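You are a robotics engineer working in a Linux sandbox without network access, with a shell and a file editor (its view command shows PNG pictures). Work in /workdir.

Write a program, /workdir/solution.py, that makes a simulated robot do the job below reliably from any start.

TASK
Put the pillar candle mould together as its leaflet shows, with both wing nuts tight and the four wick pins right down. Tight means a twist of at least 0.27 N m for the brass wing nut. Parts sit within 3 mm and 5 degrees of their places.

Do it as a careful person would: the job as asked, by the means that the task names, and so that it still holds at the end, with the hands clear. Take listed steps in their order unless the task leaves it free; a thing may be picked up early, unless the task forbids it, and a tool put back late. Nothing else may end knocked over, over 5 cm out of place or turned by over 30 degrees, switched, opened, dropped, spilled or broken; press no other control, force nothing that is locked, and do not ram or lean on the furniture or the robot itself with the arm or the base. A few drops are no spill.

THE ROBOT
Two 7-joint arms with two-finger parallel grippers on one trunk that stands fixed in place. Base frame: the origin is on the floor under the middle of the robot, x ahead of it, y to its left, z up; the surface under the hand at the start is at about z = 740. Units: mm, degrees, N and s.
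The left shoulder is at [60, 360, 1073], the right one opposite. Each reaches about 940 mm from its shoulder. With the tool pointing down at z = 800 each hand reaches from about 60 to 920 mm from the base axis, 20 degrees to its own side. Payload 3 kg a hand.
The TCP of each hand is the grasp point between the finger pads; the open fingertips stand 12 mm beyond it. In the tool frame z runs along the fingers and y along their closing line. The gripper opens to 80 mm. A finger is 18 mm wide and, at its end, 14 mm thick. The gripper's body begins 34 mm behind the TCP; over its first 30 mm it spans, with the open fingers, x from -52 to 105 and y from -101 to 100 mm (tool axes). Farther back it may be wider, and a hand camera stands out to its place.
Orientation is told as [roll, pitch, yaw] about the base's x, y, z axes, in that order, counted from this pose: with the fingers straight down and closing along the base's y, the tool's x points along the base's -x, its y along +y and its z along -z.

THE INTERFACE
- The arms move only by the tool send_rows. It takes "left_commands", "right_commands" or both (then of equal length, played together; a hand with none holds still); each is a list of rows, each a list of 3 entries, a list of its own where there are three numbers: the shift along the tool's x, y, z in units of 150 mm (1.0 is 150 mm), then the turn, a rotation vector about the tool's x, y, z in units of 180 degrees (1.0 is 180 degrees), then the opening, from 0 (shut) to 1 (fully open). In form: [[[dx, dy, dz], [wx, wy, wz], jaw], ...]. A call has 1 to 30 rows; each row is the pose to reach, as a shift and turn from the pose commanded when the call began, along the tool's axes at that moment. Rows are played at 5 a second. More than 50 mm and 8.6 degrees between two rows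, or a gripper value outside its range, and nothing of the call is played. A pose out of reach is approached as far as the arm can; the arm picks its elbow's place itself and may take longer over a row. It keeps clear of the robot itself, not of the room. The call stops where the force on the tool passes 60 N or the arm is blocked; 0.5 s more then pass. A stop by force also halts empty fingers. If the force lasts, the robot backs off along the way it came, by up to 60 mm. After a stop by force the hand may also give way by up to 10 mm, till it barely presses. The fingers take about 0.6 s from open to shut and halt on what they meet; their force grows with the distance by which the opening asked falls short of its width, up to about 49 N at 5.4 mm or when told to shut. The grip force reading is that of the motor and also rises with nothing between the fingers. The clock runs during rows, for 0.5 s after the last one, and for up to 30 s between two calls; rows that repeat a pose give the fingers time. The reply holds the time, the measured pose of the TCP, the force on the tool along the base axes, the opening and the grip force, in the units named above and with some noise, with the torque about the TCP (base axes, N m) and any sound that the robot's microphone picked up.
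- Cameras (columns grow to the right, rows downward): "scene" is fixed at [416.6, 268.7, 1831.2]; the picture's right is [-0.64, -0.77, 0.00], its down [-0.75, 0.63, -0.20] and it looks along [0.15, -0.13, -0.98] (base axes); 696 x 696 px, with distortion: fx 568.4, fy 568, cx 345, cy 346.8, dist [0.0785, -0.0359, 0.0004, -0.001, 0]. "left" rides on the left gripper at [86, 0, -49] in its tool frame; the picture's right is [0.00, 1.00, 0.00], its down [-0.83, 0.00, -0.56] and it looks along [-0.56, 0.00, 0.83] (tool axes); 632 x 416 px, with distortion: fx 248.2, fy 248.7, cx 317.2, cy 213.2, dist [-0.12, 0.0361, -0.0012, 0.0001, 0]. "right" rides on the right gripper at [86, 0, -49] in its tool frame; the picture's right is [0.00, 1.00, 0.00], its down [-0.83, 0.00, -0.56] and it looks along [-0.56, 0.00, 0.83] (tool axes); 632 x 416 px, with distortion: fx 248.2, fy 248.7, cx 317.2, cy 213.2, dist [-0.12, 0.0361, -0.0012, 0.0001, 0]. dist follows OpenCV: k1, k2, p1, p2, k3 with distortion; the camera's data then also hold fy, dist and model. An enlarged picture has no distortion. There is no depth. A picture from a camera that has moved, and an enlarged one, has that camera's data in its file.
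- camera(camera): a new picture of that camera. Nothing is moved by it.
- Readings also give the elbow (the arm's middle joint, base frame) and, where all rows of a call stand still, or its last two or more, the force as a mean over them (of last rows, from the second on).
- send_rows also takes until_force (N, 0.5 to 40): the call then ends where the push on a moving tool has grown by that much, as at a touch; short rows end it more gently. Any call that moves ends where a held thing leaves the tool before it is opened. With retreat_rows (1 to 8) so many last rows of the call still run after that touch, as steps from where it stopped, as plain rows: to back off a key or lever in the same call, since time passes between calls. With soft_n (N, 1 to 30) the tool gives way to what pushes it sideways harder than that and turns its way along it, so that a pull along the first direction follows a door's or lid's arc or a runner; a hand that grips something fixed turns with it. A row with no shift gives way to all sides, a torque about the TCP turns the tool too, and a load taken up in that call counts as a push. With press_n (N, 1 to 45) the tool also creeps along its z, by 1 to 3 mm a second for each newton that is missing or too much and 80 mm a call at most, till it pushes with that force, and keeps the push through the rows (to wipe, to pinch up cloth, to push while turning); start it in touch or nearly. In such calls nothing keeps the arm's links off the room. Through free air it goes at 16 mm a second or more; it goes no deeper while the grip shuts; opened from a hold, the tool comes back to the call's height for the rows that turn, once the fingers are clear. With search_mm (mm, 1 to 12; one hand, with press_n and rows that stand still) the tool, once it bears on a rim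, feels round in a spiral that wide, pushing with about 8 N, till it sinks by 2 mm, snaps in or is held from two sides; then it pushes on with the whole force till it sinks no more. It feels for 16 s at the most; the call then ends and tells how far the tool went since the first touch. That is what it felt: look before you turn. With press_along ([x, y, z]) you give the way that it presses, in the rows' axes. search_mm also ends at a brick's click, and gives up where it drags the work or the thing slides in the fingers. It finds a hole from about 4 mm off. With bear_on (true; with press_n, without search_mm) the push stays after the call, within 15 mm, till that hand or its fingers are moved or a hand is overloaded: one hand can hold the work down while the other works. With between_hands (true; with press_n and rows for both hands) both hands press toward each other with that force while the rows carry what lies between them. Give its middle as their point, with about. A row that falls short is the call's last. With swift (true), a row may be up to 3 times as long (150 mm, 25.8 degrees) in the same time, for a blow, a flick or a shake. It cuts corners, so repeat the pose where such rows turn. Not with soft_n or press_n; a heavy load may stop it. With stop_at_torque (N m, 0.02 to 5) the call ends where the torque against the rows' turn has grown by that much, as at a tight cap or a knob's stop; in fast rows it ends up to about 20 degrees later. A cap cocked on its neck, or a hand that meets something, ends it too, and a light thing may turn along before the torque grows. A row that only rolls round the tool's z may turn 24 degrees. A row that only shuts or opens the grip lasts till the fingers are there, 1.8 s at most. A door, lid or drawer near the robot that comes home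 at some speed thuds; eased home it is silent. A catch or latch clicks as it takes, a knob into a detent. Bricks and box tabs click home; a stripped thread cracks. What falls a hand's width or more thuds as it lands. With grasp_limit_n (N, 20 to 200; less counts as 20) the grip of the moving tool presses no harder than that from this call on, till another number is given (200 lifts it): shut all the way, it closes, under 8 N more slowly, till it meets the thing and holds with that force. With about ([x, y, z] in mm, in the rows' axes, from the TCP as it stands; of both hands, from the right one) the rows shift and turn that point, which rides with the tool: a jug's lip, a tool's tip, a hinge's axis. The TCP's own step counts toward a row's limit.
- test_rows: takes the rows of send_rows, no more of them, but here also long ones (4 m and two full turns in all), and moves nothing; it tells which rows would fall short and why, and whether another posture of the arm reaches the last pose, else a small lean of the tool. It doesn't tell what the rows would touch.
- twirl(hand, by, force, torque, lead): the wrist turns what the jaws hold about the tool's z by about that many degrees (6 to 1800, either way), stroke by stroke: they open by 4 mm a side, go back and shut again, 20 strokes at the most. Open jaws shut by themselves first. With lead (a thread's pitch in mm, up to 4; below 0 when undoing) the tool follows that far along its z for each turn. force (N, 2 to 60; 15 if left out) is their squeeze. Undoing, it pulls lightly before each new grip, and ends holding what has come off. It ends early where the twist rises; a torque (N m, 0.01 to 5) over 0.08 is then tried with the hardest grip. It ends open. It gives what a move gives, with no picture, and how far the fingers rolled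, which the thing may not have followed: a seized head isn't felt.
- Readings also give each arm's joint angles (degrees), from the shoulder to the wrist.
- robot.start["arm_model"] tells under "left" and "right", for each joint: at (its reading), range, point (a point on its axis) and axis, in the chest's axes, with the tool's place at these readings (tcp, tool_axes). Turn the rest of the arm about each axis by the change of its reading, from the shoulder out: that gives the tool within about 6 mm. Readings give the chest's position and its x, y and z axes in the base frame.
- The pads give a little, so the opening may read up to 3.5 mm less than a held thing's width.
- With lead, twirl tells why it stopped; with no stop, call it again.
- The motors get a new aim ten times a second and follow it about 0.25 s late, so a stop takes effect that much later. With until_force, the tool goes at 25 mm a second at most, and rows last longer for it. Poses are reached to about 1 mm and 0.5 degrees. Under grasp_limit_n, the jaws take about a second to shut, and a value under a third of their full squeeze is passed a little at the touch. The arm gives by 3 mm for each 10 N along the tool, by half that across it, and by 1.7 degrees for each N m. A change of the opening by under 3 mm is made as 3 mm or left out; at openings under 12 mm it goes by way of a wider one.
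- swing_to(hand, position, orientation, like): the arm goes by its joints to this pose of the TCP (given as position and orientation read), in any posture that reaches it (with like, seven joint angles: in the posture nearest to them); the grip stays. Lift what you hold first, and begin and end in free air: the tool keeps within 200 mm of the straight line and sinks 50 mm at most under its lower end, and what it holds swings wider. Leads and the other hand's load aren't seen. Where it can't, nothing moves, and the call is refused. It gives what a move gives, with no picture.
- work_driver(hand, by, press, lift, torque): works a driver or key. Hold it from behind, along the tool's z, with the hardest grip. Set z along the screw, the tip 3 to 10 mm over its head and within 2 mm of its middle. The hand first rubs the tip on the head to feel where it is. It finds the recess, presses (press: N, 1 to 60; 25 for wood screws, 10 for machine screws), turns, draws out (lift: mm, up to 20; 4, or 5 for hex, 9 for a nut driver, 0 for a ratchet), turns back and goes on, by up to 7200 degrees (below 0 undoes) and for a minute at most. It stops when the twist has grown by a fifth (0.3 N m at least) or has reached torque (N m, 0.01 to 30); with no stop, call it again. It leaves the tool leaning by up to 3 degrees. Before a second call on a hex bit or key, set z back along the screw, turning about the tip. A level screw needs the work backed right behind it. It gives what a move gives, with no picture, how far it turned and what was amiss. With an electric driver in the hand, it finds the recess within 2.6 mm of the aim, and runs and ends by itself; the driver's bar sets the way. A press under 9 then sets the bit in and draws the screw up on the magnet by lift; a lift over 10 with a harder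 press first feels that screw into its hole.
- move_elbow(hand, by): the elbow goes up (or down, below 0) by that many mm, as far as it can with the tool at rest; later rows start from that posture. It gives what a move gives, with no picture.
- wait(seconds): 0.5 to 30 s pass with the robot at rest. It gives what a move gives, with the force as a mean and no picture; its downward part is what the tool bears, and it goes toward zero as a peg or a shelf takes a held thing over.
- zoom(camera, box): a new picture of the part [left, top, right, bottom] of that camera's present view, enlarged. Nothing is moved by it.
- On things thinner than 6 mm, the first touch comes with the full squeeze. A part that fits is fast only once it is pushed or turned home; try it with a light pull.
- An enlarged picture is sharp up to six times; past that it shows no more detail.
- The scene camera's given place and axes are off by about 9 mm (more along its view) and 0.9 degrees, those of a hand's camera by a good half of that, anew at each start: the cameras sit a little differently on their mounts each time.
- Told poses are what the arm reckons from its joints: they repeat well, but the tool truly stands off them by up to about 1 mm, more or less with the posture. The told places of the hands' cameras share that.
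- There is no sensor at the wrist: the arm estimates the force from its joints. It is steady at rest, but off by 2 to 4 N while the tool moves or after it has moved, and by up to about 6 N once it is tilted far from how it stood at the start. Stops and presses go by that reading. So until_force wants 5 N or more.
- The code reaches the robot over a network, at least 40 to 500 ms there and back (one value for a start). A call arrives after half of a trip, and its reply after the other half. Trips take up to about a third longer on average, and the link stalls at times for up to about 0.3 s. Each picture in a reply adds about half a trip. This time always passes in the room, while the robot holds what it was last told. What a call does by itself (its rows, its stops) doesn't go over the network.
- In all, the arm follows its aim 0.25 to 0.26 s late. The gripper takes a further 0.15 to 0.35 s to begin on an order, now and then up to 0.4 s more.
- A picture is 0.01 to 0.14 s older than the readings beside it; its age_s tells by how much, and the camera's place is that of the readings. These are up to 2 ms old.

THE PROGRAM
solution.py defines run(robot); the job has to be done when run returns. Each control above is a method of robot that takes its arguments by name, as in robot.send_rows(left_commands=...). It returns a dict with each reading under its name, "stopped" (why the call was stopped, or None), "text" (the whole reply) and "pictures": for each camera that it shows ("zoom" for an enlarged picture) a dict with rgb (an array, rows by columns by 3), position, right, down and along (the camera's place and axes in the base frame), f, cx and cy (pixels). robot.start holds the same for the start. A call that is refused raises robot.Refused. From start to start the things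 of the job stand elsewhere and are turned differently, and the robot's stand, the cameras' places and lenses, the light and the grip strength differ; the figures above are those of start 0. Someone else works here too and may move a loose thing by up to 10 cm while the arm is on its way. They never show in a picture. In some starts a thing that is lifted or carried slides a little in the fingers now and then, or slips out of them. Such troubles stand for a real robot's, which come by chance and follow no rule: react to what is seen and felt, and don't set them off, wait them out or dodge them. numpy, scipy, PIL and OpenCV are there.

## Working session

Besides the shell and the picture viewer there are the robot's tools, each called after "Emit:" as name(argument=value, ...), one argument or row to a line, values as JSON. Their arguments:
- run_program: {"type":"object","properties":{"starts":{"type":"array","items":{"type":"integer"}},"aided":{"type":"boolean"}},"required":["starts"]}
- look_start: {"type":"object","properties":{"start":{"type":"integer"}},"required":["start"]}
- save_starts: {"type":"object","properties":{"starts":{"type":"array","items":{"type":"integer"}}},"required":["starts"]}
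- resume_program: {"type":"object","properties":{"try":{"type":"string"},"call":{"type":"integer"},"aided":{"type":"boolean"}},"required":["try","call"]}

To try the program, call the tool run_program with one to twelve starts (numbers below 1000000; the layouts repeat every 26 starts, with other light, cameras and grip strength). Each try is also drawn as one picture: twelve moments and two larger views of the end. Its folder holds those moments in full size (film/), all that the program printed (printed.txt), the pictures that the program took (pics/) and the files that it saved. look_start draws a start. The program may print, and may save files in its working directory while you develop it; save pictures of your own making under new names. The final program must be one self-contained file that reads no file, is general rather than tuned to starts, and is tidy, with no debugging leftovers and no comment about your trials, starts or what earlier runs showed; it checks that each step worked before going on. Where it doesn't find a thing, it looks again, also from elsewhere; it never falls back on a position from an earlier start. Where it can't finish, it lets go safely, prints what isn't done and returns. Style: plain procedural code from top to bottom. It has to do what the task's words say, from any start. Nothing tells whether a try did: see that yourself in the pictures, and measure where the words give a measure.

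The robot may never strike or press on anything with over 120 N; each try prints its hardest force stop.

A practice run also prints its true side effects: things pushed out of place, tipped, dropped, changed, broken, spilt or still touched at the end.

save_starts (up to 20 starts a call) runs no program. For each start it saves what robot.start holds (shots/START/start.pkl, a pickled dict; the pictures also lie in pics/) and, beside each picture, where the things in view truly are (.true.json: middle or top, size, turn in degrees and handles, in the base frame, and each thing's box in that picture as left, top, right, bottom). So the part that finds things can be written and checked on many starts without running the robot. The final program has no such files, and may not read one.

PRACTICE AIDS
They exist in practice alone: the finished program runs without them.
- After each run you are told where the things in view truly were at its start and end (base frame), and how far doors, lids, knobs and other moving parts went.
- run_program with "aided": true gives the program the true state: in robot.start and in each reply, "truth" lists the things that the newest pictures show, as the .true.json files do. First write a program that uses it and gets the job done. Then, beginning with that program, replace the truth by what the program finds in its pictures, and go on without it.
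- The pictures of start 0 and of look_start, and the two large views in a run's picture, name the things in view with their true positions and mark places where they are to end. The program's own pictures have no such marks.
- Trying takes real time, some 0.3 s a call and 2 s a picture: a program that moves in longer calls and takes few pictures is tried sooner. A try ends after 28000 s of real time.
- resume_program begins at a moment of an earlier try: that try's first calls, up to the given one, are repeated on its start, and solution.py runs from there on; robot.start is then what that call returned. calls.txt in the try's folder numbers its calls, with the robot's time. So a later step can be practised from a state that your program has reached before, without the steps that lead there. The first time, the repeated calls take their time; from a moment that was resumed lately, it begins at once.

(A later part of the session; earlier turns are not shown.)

View /workdir/dev/m.png

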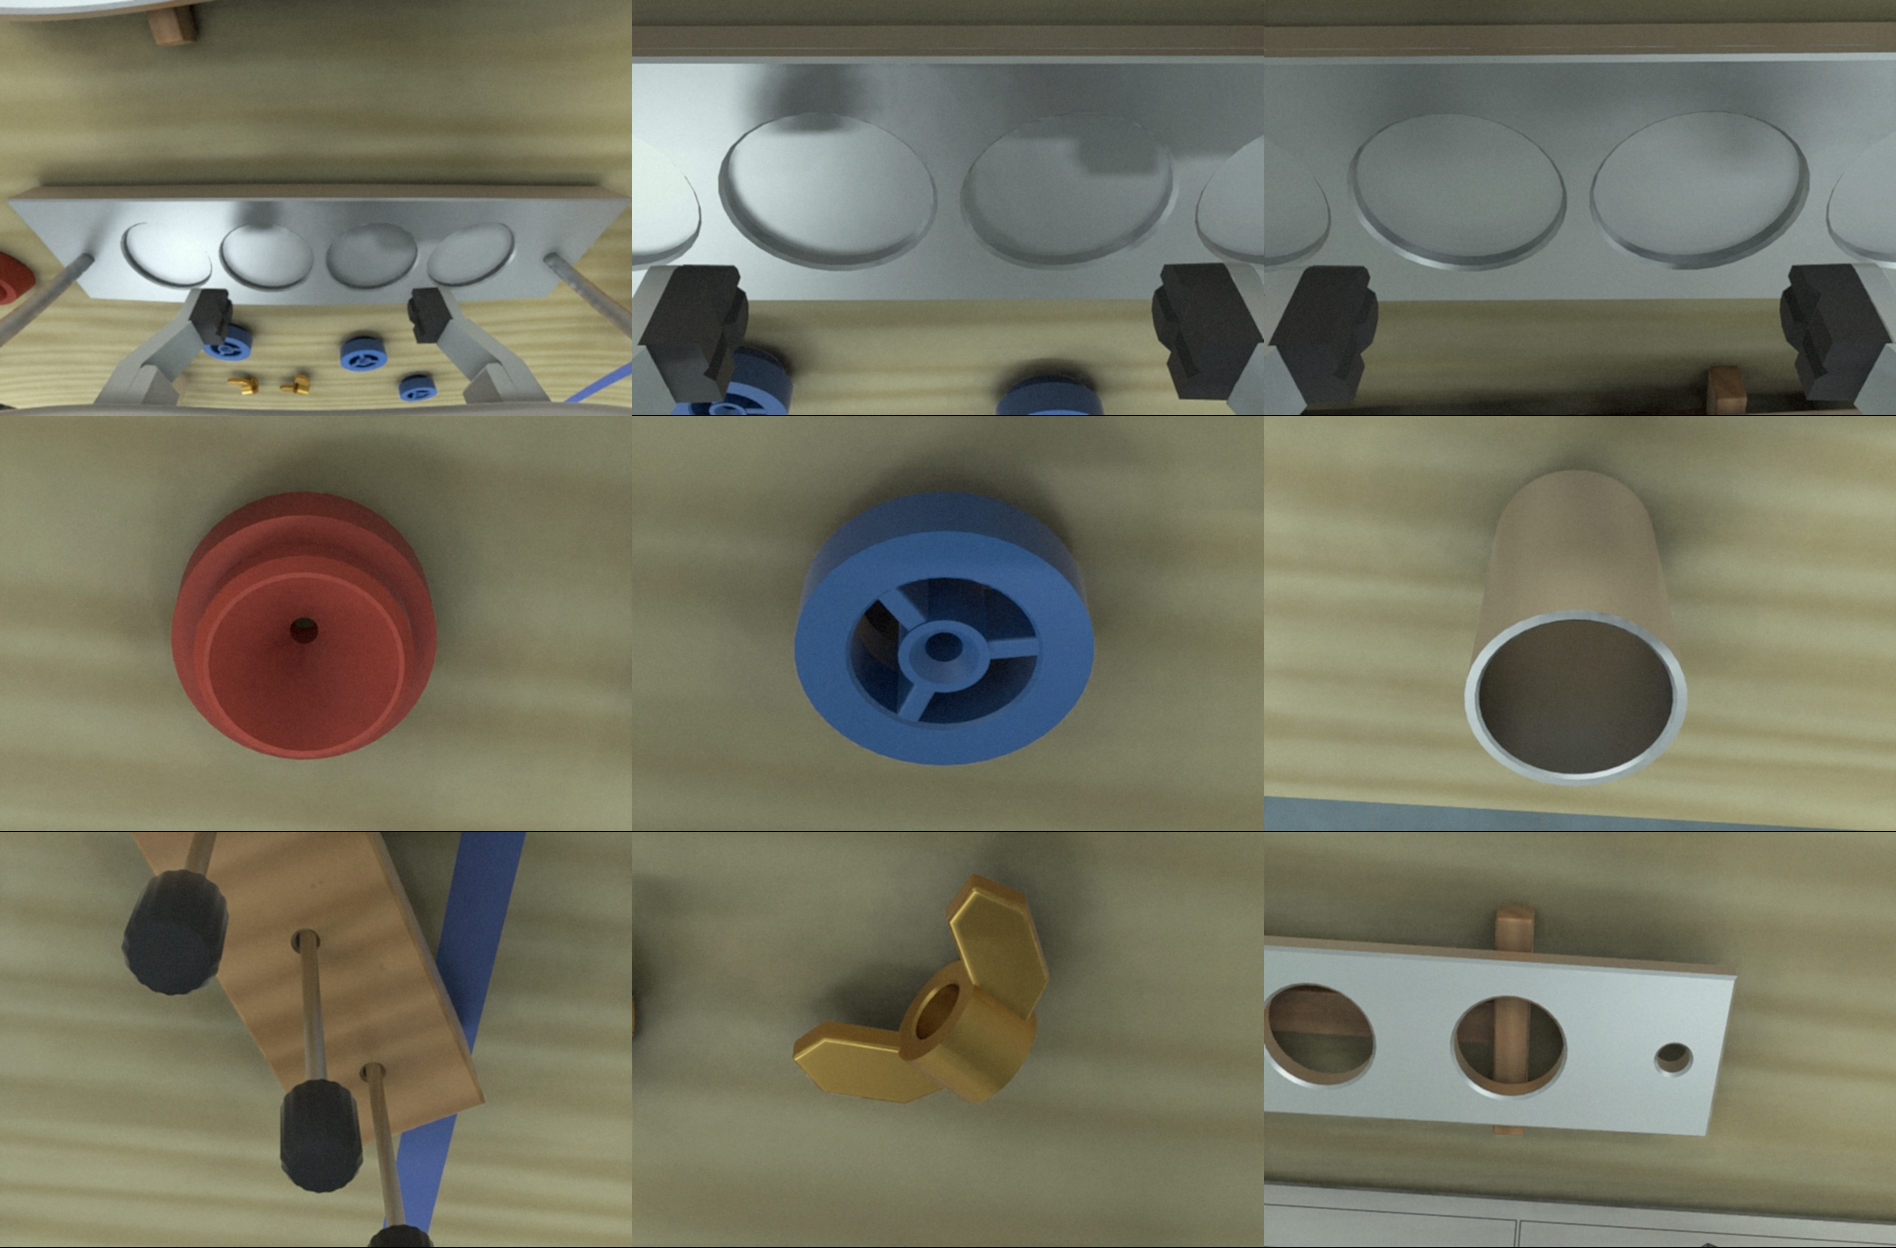

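```bash
cd /workdir/dev && ls && wc -l p*.py && cat mk.sh && cat p1_core.py
```

```text
a.png
b.png
base.py
cal0.npy
cal0.py
fit.py
fv.py
guide.png
h0.png
h1.png
h2.png
hand.py
m.png
meas.py
mk.sh
mont.py
off.py
p1_core.py
p2_vision.py
p3_find.py
p4_plan.py
p5_survey.py
p6_handle.py
plate.png
plug.png
t1.py
t2.py
t3.py
t4.py
t5.py
t6.py
tube.png
x_hook.py
x_run.py
x_run_plugs.py
x_survey.py
  270 p1_core.py
  202 p2_vision.py
   50 p3_find.py
  129 p4_plan.py
   98 p5_survey.py
  158 p6_handle.py
  907 total
#!/bin/sh
cd /workdir/dev; cat p[0-9]_*.py "$@" > ../solution.py; python3 -m pyflakes ../solution.py 2>/dev/null | head; python3 -c "import ast;ast.parse(open('/workdir/solution.py').read())"
"""Puts the pillar candle mould together: plugs, tubes, top plate, wing nuts, pin guides, wick pins.

Lengths are in mm and angles in degrees. A pose is a pair (position, rotation matrix) in the base
frame. The tool's attitude is (yaw, tilt, roll): a positive tilt lifts the hand's camera.
"""
from types import SimpleNamespace

import cv2
import numpy as np
from scipy.optimize import least_squares
from scipy.spatial.transform import Rotation

S = SimpleNamespace()  # what is known of the robot and the table

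UP = np.array([0.0, 0.0, 1.0])
SHOULDER = {"left": np.array([60.0, 360.0, 1073.0]), "right": np.array([60.0, -360.0, 1073.0])}
SIDE = {"left": 1, "right": -1}
PARK = {"left": np.array([380.0, 520.0, 1100.0]), "right": np.array([380.0, -520.0, 1100.0])}

SEATS = (-81.0, -27.0, 27.0, 81.0)  # along the stand, from its middle
RODS = (-128.0, 128.0)
STAND_TOP, SEAT_FLOOR, ROD_TOP = 16.0, 12.0, 113.0  # above the table
PLUG_FLANGE, TUBE_HEIGHT, PLATE_THICK = 13.0, 70.0, 8.0
PLATE_TOP = SEAT_FLOOR + PLUG_FLANGE + TUBE_HEIGHT + PLATE_THICK
PLATE_ON_REST = 20.0
PIN_LENGTH, PIN_IN_HOLDER = 116.0, 5.0
THREAD_PITCH = 1.25
TIP = 12.0  # from the TCP to the finger tips
COUNT = {"plug": 4, "tube": 4, "nut": 2, "guide": 4, "pin": 4}
SEEN_AT = {"plug": 14.0, "tube": TUBE_HEIGHT, "nut": 9.0, "guide": 13.0, "pin": 113.0}  # heights of their tell-tales


class Trouble(Exception):
    """A step went wrong; the message says how."""


# ---------------------------------------------------------------- geometry

def vec(*values):
    return np.array(values, float)


def turn(axes, angles):
    return Rotation.from_euler(axes, angles, degrees=True).as_matrix()


def wrap(angle, period=360):
    return (angle + period / 2) % period - period / 2


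def heading(direction):
    return np.degrees(np.arctan2(direction[1], direction[0]))


def length(v):
    return np.linalg.norm(v, axis=-1)


def frame(attitude):
    return turn("z", attitude[0]) @ np.diag([-1.0, 1.0, -1.0]) @ turn("YX", attitude[1:])


def carry(pose, points):
    return np.asarray(points, float) @ pose[1].T + pose[0]


def chain(first, second):
    return carry(first, second[0]), first[1] @ second[1]


def inverse(pose):
    return -pose[0] @ pose[1], pose[1].T


def upright(position, yaw=0.0):
    return np.array(position, float), turn("z", yaw)


def lean(pose):
    return np.degrees(np.arccos(np.clip(pose[1][2, 2], -1, 1)))


def ring(radius, z, x=0.0):
    a = np.radians(np.arange(0, 360, 6))
    return np.column_stack([x + radius * np.cos(a), radius * np.sin(a), np.full(len(a), z)])


def drum(radius, low, high, x=0.0):
    return np.vstack([ring(radius, low, x), ring(radius, high, x)])


def block(xs, ys, zs):
    return np.array([(x, y, z) for x in xs for y in ys for z in zs], float)


def wing(side):
    rim = [(7.8, 1.3), (13.8, 4.1), (19.5, 13.7), (17.6, 20.4), (12.2, 19.6), (7.4, 11.8)]
    return np.array([(side * x, y, z) for x, z in rim for y in (-1.8, 1.8)])


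def shape_of(solids, marks=(), shades=None):
    """Convex solids, convex marks on their top, and whether each mark is lighter (1) or darker (-1) inside."""
    return SimpleNamespace(solids=list(solids), marks=list(marks), shades=list(shades or [0] * len(marks)))


SHAPES = {  # each has its origin under its middle
    "plug": shape_of([drum(23, 1, 13), np.vstack([drum(18.7, 13, 19.5), ring(16.4, 22)])], [ring(16.2, 22)]),
    "tube": shape_of([drum(21.8, 0, 70)], [ring(21.8, 70), ring(19.1, 69.2)], [1, -1]),
    "guide": shape_of([drum(19, 6, 15), drum(14.5, 1, 6)], [ring(19, 15), ring(11.9, 14.4), ring(5.9, 15)]),
    "pin": shape_of([drum(6.4, 100.6, 116), drum(1.8, 3, 100)]),
    "nut": shape_of([drum(7.9, 0, 11), wing(1), wing(-1)]),
    "plate": shape_of([], [block((-142, 142), (-26, 26), (PLATE_THICK,))]
                      + [ring(15.5, PLATE_THICK, x) for x in SEATS]),
    "stand": shape_of([], [block((-147.8, 147.8), (-36.8, 36.8), (STAND_TOP,))]
                      + [ring(3, ROD_TOP, x) for x in RODS] + [ring(24.5, STAND_TOP, x) for x in SEATS]),
}


# ---------------------------------------------------------------- moving the arms

def reading(hand, name):
    return np.array(S.reply[hand + "_" + name], float)


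def tool_pose(hand):
    return reading(hand, "position"), turn("xyz", reading(hand, "orientation")) @ frame((0, 0, 0))


def bearing(hand, position):
    return heading(position - SHOULDER[hand])


def tool_attitude(hand):
    """The measured attitude, with the yaw unwrapped as the wrist joint has it."""
    position, axes = tool_pose(hand)
    rough = bearing(hand, position) + SIDE[hand] * reading(hand, "joint angles")[6]
    yaw = rough + wrap(heading(axes[:, 1]) - 90 - rough)
    tilt, roll, rest = Rotation.from_matrix(frame((yaw, 0, 0)).T @ axes).as_euler("YXZ", degrees=True)
    return vec(yaw - rest, tilt, roll)


def resync(hand):
    S.at[hand], S.att[hand] = reading(hand, "position"), tool_attitude(hand)


def send(hand, rows, **options):
    S.reply = S.robot.send_rows(**{hand + "_commands": rows}, **options)
    return S.reply["stopped"]


def row(shift, rotation, opening):
    return [(np.asarray(shift) / 150).tolist(), (np.asarray(rotation) / 180).tolist(), float(opening) / 80]


def move(hand, position=None, attitude=None, step=45.0, rest=1, **options):
    """Goes straight to a pose. Returns why the arm stopped early, or None."""
    goal = S.at[hand] if position is None else np.array(position, float)
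    end = S.att[hand] if attitude is None else np.array(attitude, float)
    while True:
        start, begin = S.at[hand], S.att[hand]
        axes = frame(begin)
        count = int(max(1, np.ceil(length(goal - start) / step), np.ceil(length(end - begin) / 8)))
        rows = []
        for k in range(1, min(count, 20) + 1):
            S.at[hand], S.att[hand] = start + (goal - start) * k / count, begin + (end - begin) * k / count
            rotation = Rotation.from_matrix(axes.T @ frame(S.att[hand])).as_rotvec(degrees=True)
            rows.append(row((S.at[hand] - start) @ axes, rotation, S.jaw[hand]))
        stopped = send(hand, rows + rows[-1:] * rest, **options)
        off, askew = reading(hand, "position") - S.at[hand], tool_attitude(hand) - S.att[hand]
        if stopped or length(off) > 2.5 or length(askew) > 1.5:
            resync(hand)
        else:
            S.at[hand], S.att[hand] = S.at[hand] + 0.4 * off, S.att[hand] + 0.4 * askew
        if not stopped and length(off) > 12:
            stopped = "fell short"
        if stopped or count <= 20:
            return stopped


def set_jaws(hand, opening, **options):
    S.jaw[hand] = opening
    send(hand, [row((0, 0, 0), (0, 0, 0), opening)] * 3, **options)
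    return float(reading(hand, "opening"))


def pause(seconds=0.5):
    S.reply = S.robot.wait(seconds=seconds)


# ---------------------------------------------------------------- pictures

def camera_pose(picture):
    axes = np.column_stack([picture["right"], picture["down"], picture["along"]])
    return np.array(picture["position"], float), Rotation.from_matrix(axes).as_matrix()


def nudged(pose, change):
    return chain(pose, (change[:3], Rotation.from_rotvec(change[3:], degrees=True).as_matrix()))


def project(view, points, eye=None):
    x, y, z = carry(inverse(eye or view.eye), np.atleast_2d(points)).T
    x, y = x / np.maximum(z, 5), y / np.maximum(z, 5)
    k1, k2, p1, p2, k3 = view.lens.get("dist", np.zeros(5))
    r2 = np.minimum(x * x + y * y, 9)
    gain = 1 + r2 * (k1 + r2 * (k2 + r2 * k3))
    u = x * gain + 2 * p1 * x * y + p2 * (r2 + 2 * x * x)
    v = y * gain + 2 * p2 * x * y + p1 * (r2 + 2 * y * y)
    lens = view.lens
    return np.column_stack([lens["f"] * u + lens["cx"], lens.get("fy", lens["f"]) * v + lens["cy"]])


def fingers(opening):
    pieces = [block((-22, 22), np.linspace(-100, 100, 9), (-36, -60))]
    for side in (-1, 1):
        def across(*offsets):
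            return [side * (opening / 2 + offset) for offset in offsets]
        pieces.append(np.vstack([block((-9, 9), across(0, 14), (-6, 9)), block((-6, 6), across(0, 14), (TIP,))]))
        pieces.append(np.vstack([block((-9, 9), across(7, 14), (-6,)), block((-11, 11), across(8, 26), (-25, -35))]))
    return pieces


def cover(view, pieces, grow):
    """The mask of the pixels that these convex pieces cover, grown by some pixels."""
    mask = np.zeros(view.rgb.shape[:2], np.uint8)
    for piece in pieces:
        cv2.fillConvexPoly(mask, cv2.convexHull(np.int32(project(view, piece).clip(-5000, 5000).round())), 1)
    kernel = np.ones((2 * abs(grow) + 1,) * 2, np.uint8)
    return (cv2.dilate if grow > 0 else cv2.erode)(mask, kernel) > 0


def look(hand, points=None, margin=0.0):
    """A picture from a hand's camera, enlarged to the points and a margin round them if given."""
    if points is None:
        picture = S.robot.camera(camera=hand)["pictures"][hand]
    else:
        eye = nudged(chain(tool_pose(hand), S.mount[hand]), S.mount_error[hand])
        pixels = project(SimpleNamespace(eye=eye, lens=S.lens[hand]), points)
        size = vec(*S.lens[hand]["rgb"].shape[1::-1])
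        border = margin * S.lens[hand]["f"] / length(np.atleast_2d(points) - eye[0]).min()
        low, high = (pixels.min(0) - border).clip(0, size), (pixels.max(0) + border).clip(0, size)
        half = size / 2 * np.clip(((high - low) / size).max(), 0.2, 0.98)
        middle = ((low + high) / 2).clip(half, size - half)
        box = [int(round(v)) for v in np.r_[middle - half, middle + half]]
        picture = S.robot.zoom(camera=hand, box=box)["pictures"]["zoom"]
    told = camera_pose(picture)
    view = SimpleNamespace(hand=hand, lens=picture, rgb=picture["rgb"], told=told,
                           eye=nudged(told, S.mount_error[hand]), tool=chain(told, inverse(S.mount[hand])))
    view.soft = cv2.GaussianBlur(np.float32(view.rgb), (0, 0), 0.8)
    own = [carry(view.tool, piece) for piece in fingers(reading(hand, "opening"))]
    view.hidden = cover(view, own, int(picture["f"] / (90 if hand in S.calibrated else 25)))
    return view


def aim(hand, target, distance, attitude):
    """Where the tool has to be for its camera to face the target from that distance."""
    eye, axes = S.mount[hand]
    return target - frame(attitude) @ (eye + distance * (axes[:, 2] - 0.1 * axes[:, 1]))


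def begin(robot):
    S.robot, S.reply, S.table = robot, robot.start, 740.0
    S.at, S.att, S.jaw, S.lens, S.mount, S.mount_error, S.wood = ({} for _ in range(7))
    S.calibrated, S.parts, S.scenery = set(), [], []
    for hand in SIDE:
        resync(hand)
        S.jaw[hand] = 80.0
        S.lens[hand] = robot.start["pictures"][hand]
        S.mount[hand] = chain(inverse(tool_pose(hand)), camera_pose(S.lens[hand]))
        S.mount_error[hand] = np.zeros(6)
```

```bash
cd /workdir/dev && cat p2_vision.py p3_find.py
```

```text
# ---------------------------------------------------------------- fitting shapes to pictures

def outline(view, shape, pose, blockers):
    """Points on the shape's visible edges, in its own frame, their outward normals in the picture and shades."""
    hidden = view.hidden | cover(view, blockers, 3)
    inner = cover(view, [carry(pose, solid) for solid in shape.solids], -2)
    inner |= cover(view, [carry(pose, mark) for mark in shape.marks], 1)
    points, normals, shades = [], [], []
    for piece, shade in zip(shape.solids + shape.marks, [None] * len(shape.solids) + shape.shades):
        corners = project(view, carry(pose, piece)).clip(-5000, 5000)
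        order = cv2.convexHull(np.float32(corners), returnPoints=False).ravel()
        order = np.r_[order, order[0]]
        way = np.r_[0, np.cumsum(length(np.diff(corners[order], axis=0)))]
        stops = np.linspace(0, way[-1], int(np.clip(way[-1] / 6, 14, 140)), endpoint=False) + 1
        here, ahead = (np.column_stack([np.interp(stops + d, way, c) for c in piece[order].T]) for d in (0, 0.5))
        pixels = project(view, carry(pose, here))
        along = project(view, carry(pose, ahead)) - pixels
        keep = (pixels > 4).all(1) & (pixels < vec(*hidden.shape[::-1]) - 5).all(1) & (length(along) > 1e-6)
        u, v = np.int32(pixels[keep].round()).T
        keep[keep] = ~(hidden[v, u] | (inner[v, u] & (shade is None)))
        points.append(here[keep])
        normals.append(along[keep, ::-1] * (1, -1) / length(along[keep])[:, None])
        shades.append(np.full(keep.sum(), shade or 0))
    return np.vstack(points), np.vstack(normals), np.concatenate(shades)


def sample(image, pixels):
    pixels = np.float32(pixels)
    return cv2.remap(image, pixels[..., 0], pixels[..., 1], cv2.INTER_LINEAR, borderMode=cv2.BORDER_REPLICATE)


def contrast(image, pixels, normals, shades):
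    """The strength of an edge across these normals, relative to the brightness there."""
    outside, inside = sample(image, pixels + 0.7 * normals), sample(image, pixels - 0.7 * normals)
    step = inside - outside
    return length(step) / (length(inside + outside) / 2 + 60) * (step[..., 2] * shades >= 0)


def best_shift(view, pixels, normals, shades, reach):
    """The shift of an outline, within reach, that lays it best on the picture's edges."""
    step = max(reach / 16, 1.0)
    image = cv2.GaussianBlur(view.soft, (0, 0), 0.6 * step)
    shifts = np.mgrid[-16:17, -16:17].reshape(2, -1).T * step
    shifts = shifts[length(shifts) <= reach]
    votes = np.sqrt(contrast(image, pixels + shifts[:, None], normals * step, shades)).mean(1)
    return shifts[np.argmax(votes * (1 - 0.08 * (length(shifts) / reach) ** 2))]


def nearest_edges(view, pixels, normals, shades, reach):
    """Where the picture has an edge across each outline point, and whether it has one."""
    steps = np.arange(-reach - 0.5, reach + 0.6, 0.5)
    line = pixels[:, None] + steps[:, None] * normals[:, None]
    along = (normals[:, ::-1] * (1, -1))[:, None]
    strength = sum(contrast(view.soft, line + k * along, normals[:, None], shades[:, None]) for k in (-1.5, 0, 1.5)) / 3
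    before, middle, after = strength[:, :-2], strength[:, 1:-1], strength[:, 2:]
    peaks = middle * (middle >= before) * (middle > after) * np.exp(-0.7 * (steps[1:-1] / reach) ** 2)
    best = np.arange(len(pixels)), peaks.argmax(1)
    bend = np.minimum(before[best] - 2 * middle[best] + after[best], -1e-9)
    offset = steps[1:-1][best[1]] + np.clip(0.25 * (before[best] - after[best]) / bend, -0.5, 0.5)
    return pixels + offset[:, None] * normals, peaks[best] > 0.02


def misfit(match, pose, eye=None):
    view, points, normals, edges = match
    return ((project(view, carry(pose, points), eye) - edges) * normals).sum(1)


def soften(errors, scale):
    return np.sign(errors) * scale * np.sqrt(np.log1p((errors / scale) ** 2))


def fit(views, shape, guess, spread, reach=0.0, blockers=(), axes=np.eye(3)):
    """Fits a shape's pose to the edges in some pictures.

    spread says how far the guess may be off along and about the axes, reach how far to search first.
    Returns the pose, the share of the outline that lies on edges, and the matched edges.
    """
    def posed(change):
        change = change * spread
        return guess[0] + axes @ change[:3], Rotation.from_rotvec(axes @ change[3:], degrees=True).as_matrix() @ guess[1]

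    change, spread = np.zeros(6), np.array(spread, float)
    for window in [0] * bool(reach) + [9, 6, 4, 2.5, 2.5]:
        matches, total = [], 0
        for view in views:
            points, normals, shades = outline(view, shape, posed(change), blockers)
            if len(points) < 10:
                continue
            pixels, total = project(view, carry(posed(change), points)), total + len(points)
            if window:
                edges, found = nearest_edges(view, pixels, normals, shades, window)
            else:
                scale = view.lens["f"] / (carry(guess, points.mean(0)) - view.eye[0]).dot(view.eye[1][:, 2])
                edges, found = pixels + best_shift(view, pixels, normals, shades, max(reach * scale, 2)), slice(None)
            matches.append((view, points[found], normals[found], edges[found]))
        if total < 10:
            return guess, 0.0, []

        def errors(trial):
            misfits = np.concatenate([misfit(match, posed(trial)) for match in matches])
            return np.r_[soften(misfits, max(window / 4, 0.7) if window else 20) * np.sqrt(100 / total), trial]
        change = least_squares(errors, change, method="lm", x_scale="jac", max_nfev=120).x
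    pose = posed(change)
    return pose, sum((abs(misfit(match, pose)) < 1.3).sum() for match in matches) / total, matches


# ---------------------------------------------------------------- searching the table

CELL = 2.0
GRID = np.stack(np.meshgrid(np.arange(250, 1060, CELL), np.arange(-400, 760, CELL), indexing="ij"), -1)


def from_above(view, height):
    """The picture laid out on a level plane above the table, as log colours, and where it is seen."""
    points = np.dstack([GRID, np.full(GRID.shape[:2], S.table + height)])
    pixels = project(view, points.reshape(-1, 3)).reshape(GRID.shape)
    inside = (pixels > 1).all(2) & (pixels < vec(*view.hidden.shape[::-1]) - 2).all(2)
    inside &= (points - view.eye[0]) @ view.eye[1][:, 2] > 40
    steep = length(GRID - view.eye[0][:2]) < 1.25 * (view.eye[0][2] - S.table - height)
    return np.log(sample(view.soft, pixels) + 12), inside & steep & (sample(np.float32(view.hidden), pixels) == 0)


def hues(view, tone):
    """How much redder, bluer and brighter than the table top these log colours are."""
    r, g, b = np.moveaxis(tone - S.wood[view.hand], -1, 0)
    return r - g, b - (r + g) / 2, (r + g + b) / 3


def ramp(values, low, high):
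    return np.float32(np.clip((values - low) / (high - low), 0, 1))


def learn_wood(view):
    tone, seen = from_above(view, 0)
    S.wood[view.hand] = np.median(tone[seen & (GRID[..., 0] < 750) & (abs(GRID[..., 1] - 150) < 300)], axis=0)


def mosaic(views, height, cue):
    """The mean of a colour cue over the pictures that show each place, and where any does."""
    total, count = 0, 0
    for view in views:
        tone, seen = from_above(view, height)
        total, count = total + seen * cue(*hues(view, tone)), count + seen
    return total / np.maximum(count, 1), count > 0


def find_bar(views, kind):
    """The best place for the stand, the plate or the leaflet's foot, as (score, pose)."""
    half, top = {"stand": ((148, 37), STAND_TOP), "plate": ((142, 26), PLATE_ON_REST), "leaflet": ((210, 6), 5)}[kind]
    grey, seen = mosaic(views, top, lambda red, blue, bright: ramp(blue - red, 0.12, 0.28) * ramp(bright, -0.7, -0.4))
    grey = cv2.resize(np.float32(np.where(seen, grey, 0.4)), None, fx=0.5, fy=0.5, interpolation=cv2.INTER_AREA)
    best = 0.0, None
    for yaw in range(-180, 0, 2):
        u, v = (np.mgrid[-58:59, -58:59].transpose(1, 2, 0) * 2 * CELL @ turn("z", yaw)[:2, :2]).transpose(2, 0, 1)
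        u, beyond, v = abs(u), (v > 0) & (kind == "leaflet"), abs(v)
        body = (u < half[0]) & (v < half[1])
        holes = (np.hypot(np.minimum(abs(u - SEATS[2]), abs(u - SEATS[3])), v) < 13) & (kind == "plate")
        ends, sides = (u < half[0] + 16) & (v < half[1]) & ~body, (u < half[0]) & (v < half[1] + 14) & ~body
        parts = (body & ~holes, 1.0), (ends, -0.3), (sides & ~beyond, -0.7), (holes, -0.5)
        kernel = sum(weight * part / max(part.sum(), 1) for part, weight in parts)
        score = cv2.filter2D(grey, -1, np.float32(kernel))
        i, j = np.unravel_index(score.argmax(), score.shape)
        if score[i, j] > best[0]:
            base = S.table + (PLATE_ON_REST - PLATE_THICK) * (kind == "plate")
            best = float(score[i, j]), upright([*(GRID[2 * i, 2 * j] + CELL / 2), base], yaw)
    return best


def find_bench(views):
    """The work place: a pose on the tape with x along it, and the width from there to the table's edge."""
    tape, seen = mosaic(views, 0, lambda red, blue, bright: ramp(blue - red, 0.4, 0.7))
    wood, _ = mosaic(views, 0, lambda red, blue, bright: ramp(-abs(blue - red), -0.25, -0.15))

    def profile(cue, yaw):
        bins = np.int32((GRID[seen] - (650, 0)) @ turn("z", yaw)[:2, 1] / 4 + 200.5).clip(0, 449)
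        return np.bincount(bins, cue[seen], 450) / np.maximum(np.bincount(bins, minlength=450), 200)

    def stripes(yaw):
        across = np.convolve(profile(tape, yaw), np.ones(3) / 3, "same")
        return (across - np.maximum(np.roll(across, 5), np.roll(across, -5)))[:260]
    yaw = max(np.arange(-25, 25.1, 0.5), key=lambda angle: stripes(angle).max())
    middle = stripes(yaw).argmax()
    bare = profile(wood, yaw)[middle:]
    width = 4 * (np.convolve(bare, np.r_[-np.ones(10), np.ones(10)], "same")[125:].argmax() + 125)
    return upright(vec(650, 0, S.table) + turn("z", yaw)[:, 1] * 4 * (middle - 200), yaw), width


def rods(stand):
    return [carry(stand, drum(4, STAND_TOP, ROD_TOP - 9, x)) for x in RODS]


def solve_mount(hand, matches, stand, stand_spread):
    """Finds how a camera truly sits on its hand, from the stand's edges in several pictures."""
    def errors(x):
        pose = chain(stand, upright(x[6:9], x[9]))
        misfits = [soften(misfit(m, pose, nudged(m[0].told, x[:6])), 0.8) * np.sqrt(30 / len(m[1])) for m in matches]
        return np.r_[np.concatenate(misfits), x[:6] / vec(5, 5, 8, 0.6, 0.6, 0.6) / 2, x[6:] / stand_spread / 2]
    x = least_squares(errors, np.zeros(10), x_scale="jac").x
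    S.mount_error[hand] = x[:6]
    return chain(stand, upright(x[6:9], x[9]))


def average(image, inner, outer, sector=None):
    """The mean of a map over a ring round each cell, or over one eighth of that ring."""
    reach = int(outer / CELL) + 1
    x, y = np.mgrid[-reach:reach + 1, -reach:reach + 1] * CELL
    kernel = (np.hypot(x, y) >= inner) & (np.hypot(x, y) < outer)
    if sector is not None:
        kernel &= abs(wrap(heading((x, y)) - 45 * sector)) < 30
    return cv2.filter2D(np.float32(image), -1, np.float32(kernel / kernel.sum()))


def likeness(view, kind):
    """A map of how much each place looks like a loose part of this kind, and where it can tell."""
    tone, seen = from_above(view, SEEN_AT[kind])
    red, blue, bright = hues(view, tone)
    if kind == "plug":
        cue = ramp(red, 0.35, 0.6) * ramp(-bright, 0.1, 0.4)
        score = average(cue, 0, 20) - average(cue, 31, 37)
    elif kind == "guide":
        cue = ramp(blue - red, 0.6, 1.0)
        score = np.sort([average(cue, 11, 18, k) for k in range(8)], axis=0)[1] - average(cue, 25, 31)
    elif kind == "tube":
        cue = bright + 0.7 * (blue - red)
        rims = [average(cue, 19, 22.5, k) - average(cue, 11, 16, k) for k in range(8)]
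        score = ramp(np.min(rims, axis=0), 0.1, 0.8) * ramp(-average(bright, 0, 14), 0.3, 0.7)
        score *= ramp(-average(red, 0, 14), -0.3, -0.15)
    elif kind == "nut":
        cue = ramp(-blue - 0.5 * red.clip(0), 0.12, 0.35) * ramp(-red, -0.45, -0.3)
        score = 2.2 * (average(cue, 0, 17) - 1.5 * average(cue, 26, 34))
    else:
        cue = ramp(-bright, 0.8, 1.2) * ramp(-abs(red + 0.15), -0.4, -0.25)
        score = average(cue, 0, 6) - average(cue, 13, 18)
    return score.clip(0, 1), average(seen, 0, 14 if kind == "pin" else 26) > 0.99


def spot(views, kind):
    """The places that look like a part of this kind in these pictures, as (score, xy), best first."""
    scores, seen = np.swapaxes([likeness(view, kind) for view in views], 0, 1)
    score = (scores * seen).sum(0) / np.maximum(seen.sum(0), min(len(views), 1.5))
    across = (GRID - S.bench[0][:2]) @ S.bench[1][:2, 1]
    score[(across < -60) | (across > S.bench_width)] = 0
    found = []
    while score.max() > 0.15 and len(found) < 12:
        best = np.unravel_index(score.argmax(), score.shape)
        apart = length(GRID - GRID[best])
        weights = (score - 0.7 * score[best]).clip(0) * (apart < 14)
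        found.append((float(score[best]), np.tensordot(weights, GRID, 2) / weights.sum()))
        score[apart < 30] = 0
    return found
```

```bash
cd /workdir/dev && cat p4_plan.py p5_survey.py
```

```text
# ---------------------------------------------------------------- keeping clear of things

def shell(xs, ys, zs):
    """Points all over the faces of a box."""
    ticks = [np.linspace(low, high, int(abs(high - low) / 12) + 2) for low, high in (xs, ys, zs)]
    points = block(*ticks)
    return points[sum(np.isin(points[:, k], ticks[k][[0, -1]]) for k in range(3)) > 0]


HAND = np.vstack([shell((-22, 22), (-101, 101), (-34, -90)), shell((-52, -22), (-18, 18), (-44, -82)),
                  shell((78, 110), (-14, 14), (-47, -82)), shell((-20, 20), (45, 88), (-105, -135)),
                  *(shell((x, x + 12), (-12, 12), (-102 + x / 4, -110 + x / 4)) for x in (30, 45, 60)),
                  *(ring(45, z)[::3] for z in range(-100, -240, -20))])


def wrist_place(hand, position, axes):
    """Where the arm's wrist joint lies when the tool stands like this."""
    top = position - 207 * axes[:, 2]
    outward = top - SHOULDER[hand]
    outward -= outward.dot(axes[:, 2]) * axes[:, 2]
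    return top - 88 * outward / length(outward)


def in_reach(hand, position, attitude):
    stretch = length(wrist_place(hand, position, frame(attitude)) - SHOULDER[hand])
    return 230 < stretch < 709 and -197 < SIDE[hand] * (attitude[0] - bearing(hand, position)) < 107


def yaws(hand, position, step=10):
    """The yaws that the wrist can take at this place."""
    return bearing(hand, position) + SIDE[hand] * np.arange(-195, 106, step)


def hull_points(hand, position, attitude, opening, load=None):
    """Points on the outside of the hand, the lower arm and the load."""
    axes = frame(attitude)
    wrist = wrist_place(hand, position, axes)
    inward = (SHOULDER[hand] - wrist) / length(SHOULDER[hand] - wrist)
    girth = ring(62, 0)[::6] @ np.array([np.cross(inward, UP), np.cross(inward, np.cross(inward, UP)), inward])
    arm = [wrist + reach * inward + girth for reach in range(-40, 200, 30)]
    carried = [carry(load.held, solid[::3]) for solid in solids_of(load.kind)] if load else []
    return np.vstack([carry((position, axes), np.vstack([HAND, *fingers(opening)[1:], *carried]))] + arm)


def solids_of(kind):
    return SHAPES[kind].solids or [shell((-142, 142), (-26, 26), (0, PLATE_THICK))]


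def slab(pose, half, top, middle=(0, 0), slope=0.0, radius=0.0):
    """An obstacle that is solid all the way down, with its top this high above the pose."""
    x, y, _ = carry(pose, [*middle, 0])
    yaw = np.radians(heading(pose[1][:, 0]))
    return [x, y, np.cos(yaw), np.sin(yaw), *half, radius, pose[0][2] + top, slope]


def column(points):
    middle = (points[:, :2].min(0) + points[:, :2].max(0)) / 2
    return slab(upright([*middle, 0]), (0, 0), points[:, 2].max(), radius=length(points[:, :2] - middle).max())


def obstacles(but=None):
    found = S.scenery + [slab(S.stand, (148, 37), STAND_TOP)]
    found += [slab(S.stand, (0, 0), ROD_TOP, (x, 0), radius=4) for x in RODS]
    for part in S.parts:
        if part is not but and part.held is None:
            if part.kind == "plate":
                found.append(slab(part.pose, (142, 26), PLATE_THICK))
            else:
                found += [column(carry(part.pose, solid)) for solid in solids_of(part.kind)]
    return np.array(found)


def gaps(points, around):
    """How far these points stay from each obstacle nearby."""
    near = length(around[:, :2] - points[0, :2]) < 420 + around[:, 4:6].max(1)
    x, y, cos, sin, half_u, half_v, radius, top, slope = np.float32(around[near]).T[:, :, None]
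    px, py, pz = np.float32(points).T
    u, v = (px - x) * cos + (py - y) * sin, (py - y) * cos - (px - x) * sin
    a, b = abs(u) - half_u, abs(v) - half_v
    beside = np.hypot(a.clip(0), b.clip(0)) + np.maximum(a, b).clip(None, 0) - radius
    above = (pz - top - slope * v.clip(-half_v, half_v)) / np.hypot(1, slope)
    return np.maximum(beside, above).min(1)


def ranked(options, opening, but=None):
    """Sorts options (hand, position, attitude, cost) by cost and crowding; drops those that hit something."""
    around, rated = obstacles(but), []
    for hand, position, attitude, cost in options:
        if in_reach(hand, position, attitude):
            points = hull_points(hand, position, attitude, opening)
            gap = gaps(points, around)
            if gap.min() > 0.5 and points[:, 2].min() > S.table + 0.5:
                cost += (((16 - gap).clip(0) ** 2).sum() + 16 * abs(attitude[0] - S.att[hand][0]) / 180) / 16
                rated.append(SimpleNamespace(hand=hand, position=position, attitude=vec(*attitude), cost=cost))
    return sorted(rated, key=lambda option: option.cost)


def load_of(hand):
    return next((part for part in S.parts if part.held is not None and part.hand == hand), None)


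def route(hand, position, attitude):
    """Way points up, across and down to a pose, high enough for the hand and its load to pass over all."""
    def drawn_in(place):
        outward = (place - SHOULDER[hand]) * (1, 1, 0)
        return place - outward * max(1 - 770 / length(outward), 0)
    start, begin, around = S.at[hand], S.att[hand], obstacles()
    level = [(start, begin), (position, attitude)]
    if length(attitude - begin) > 15:
        level[1:1] = (drawn_in(start), begin), (drawn_in(position), attitude)
    steps = [(a + share * (b - a), p + share * (q - p)) for (a, p), (b, q) in zip(level, level[1:])
             for share in np.linspace(0, 1, int(2 + length(b - a) / 15 + length(q - p) / 8))]
    height = max(start[2], position[2])
    for place, turned in steps:
        while gaps(hull_points(hand, vec(*place[:2], height), turned, S.jaw[hand], load_of(hand)), around).min() < 18:
            height += 10
    return [(vec(*place[:2], height), turned) for place, turned in level] + [(position, attitude)]


def travel(hand, position, attitude):
    """Goes to a pose by a clear way, with the other arm parked."""
    other = "right" if hand == "left" else "left"
    if length(S.at[other] - PARK[other]) > 20 and length(position - PARK[hand]) > 0:
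        travel(other, PARK[other], (0, 0, 0))
    for place, turned in route(hand, vec(*position), vec(*attitude)):
        if length(place - S.at[hand]) > 0.2 or length(turned - S.att[hand]) > 0.2:
            go(hand, place, turned)


# ---------------------------------------------------------------- getting to know the table

LOOKOUTS = (((560, 150, 1100), (0, 15, 0)), ((540, 380, 1080), (0, 15, 0)), ((750, 380, 1080), (0, 10, 0)),
            ((700, 30, 1080), (-20, 10, 0)), ((540, -40, 1080), (-10, 15, 0)))


def go(hand, position=None, attitude=None, **options):
    stopped = move(hand, position, attitude, **options)
    if stopped:
        raise Trouble("the arm stopped on its way: " + stopped)


def look_round(shift=(0, 0, 0)):
    """Pictures of the whole work place from high above."""
    views = []
    for position, attitude in LOOKOUTS:
        go("left", vec(*position) + shift, attitude)
        views.append(look("left"))
    return views


def silhouettes(but=None):
    """The solids of the parts, as they may hide something in a picture."""
    return [carry(part.pose, solid) for part in S.parts if part is not but for solid in solids_of(part.kind)]


def stand_edges(views, spread, reach):
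    """The stand's edges in those of the pictures that show it well."""
    fits = [fit([view], SHAPES["stand"], S.stand, spread, reach, rods(S.stand) + silhouettes()) for view in views]
    return [match for _, quality, matches in fits if quality > 0.6 for match in matches]


def calibrate_left(views):
    """Finds the stand, the table's height and how the left camera sits on its hand."""
    matches = stand_edges(views, (10, 10, 10, 0.7, 0.7, 3), 25)
    S.stand = solve_mount("left", matches, S.stand, vec(30, 30, 30, 5))
    for yaw in (-180, -90, 0, 80):
        go("left", vec(*S.stand[0][:2], S.at["left"][2]), (yaw, 0, 0))
        go("left", S.stand[0] + 175 * UP)
        matches += stand_edges([look("left"), look("left", S.stand[0] + STAND_TOP * UP, 70)], (3, 3, 3, 0.5, 0.5, 1), 6)
    S.stand = solve_mount("left", matches, S.stand, vec(30, 30, 30, 5))
    set_jaws("left", 0)
    go("left", carry(S.stand, (RODS[0], 0, 175)), (0, 0, 0))
    go("left", carry(S.stand, (RODS[0], 0, ROD_TOP + TIP + 20)))
    if not move("left", S.at["left"] - 50 * UP, step=5, until_force=7):
        raise Trouble("the stand's rod is not where it was seen")
    S.table = S.at["left"][2] - TIP - ROD_TOP
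    go("left", S.at["left"] + 50 * UP)
    S.stand = solve_mount("left", matches, (vec(*S.stand[0][:2], S.table), S.stand[1]), vec(5, 5, 0.01, 2))
    S.jaw["left"] = 80
    for yaw in heading(S.stand[1][:, 0]) + vec(-90, 90):
        go("left", S.stand[0] + 160 * UP, (yaw, 0, 0))
        go("left", S.stand[0] + 50 * UP)
        matches += stand_edges([look("left"), look("left", S.stand[0] + STAND_TOP * UP, 45)], (1, 1, 1, 0.2, 0.2, 0.5), 3)
        go("left", S.stand[0] + 160 * UP)
    S.stand = solve_mount("left", matches, S.stand, vec(5, 5, 0.01, 2))
    S.calibrated.add("left")
    for view in views:
        view.eye = nudged(view.told, S.mount_error["left"])


def new_part(kind, pose):
    S.parts.append(SimpleNamespace(kind=kind, pose=pose, held=None, hand=None, placed=False))


def loose(kind):
    return [part for part in S.parts if part.kind == kind and not part.placed]


def map_scenery(views):
    """Notes the leaflets, the neighbours' things, the pin holder and the plate's rest as obstacles."""
    _, leaflet = find_bar(views, "leaflet")
    foot = carry(inverse(S.bench), leaflet[0])[0]
    left_edge, back = S.bench_width, (S.bench[0], S.bench[1] @ turn("z", -90))
    pins = np.array([pin.pose[0] for pin in loose("pin")])
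    holder = upright([*pins[:, :2].mean(0), S.table], heading(np.linalg.svd(pins - pins.mean(0))[2][0]))
    S.scenery = [slab(leaflet, (210, 72), 135, (0, 66), slope=1.83),
                 slab(back, (250, 72), 135, (380, foot + 70), slope=1.83),
                 slab(back, (250, 72), 135, (-left_edge - 320, foot + 70), slope=1.83),
                 slab(S.bench, (300, 250), 78, (foot - 120, -312)),
                 slab(S.bench, (300, 250), 55, (foot - 120, left_edge + 280)),
                 slab(holder, (90, 25), 40), slab(loose("plate")[0].pose, (95, 38), 0)]


def survey():
    go("right", PARK["right"], (0, 0, 0))
    views = look_round()
    learn_wood(views[0])
    _, S.stand = find_bar(views, "stand")
    calibrate_left(views)
    S.bench, S.bench_width = find_bench(views)
    new_part("plate", find_bar(views, "plate")[1])
    for kind, count in COUNT.items():
        for score, place in spot(views, kind)[:count]:
            new_part(kind, upright([*place, S.table + PIN_IN_HOLDER * (kind == "pin")]))
    map_scenery(views)
```

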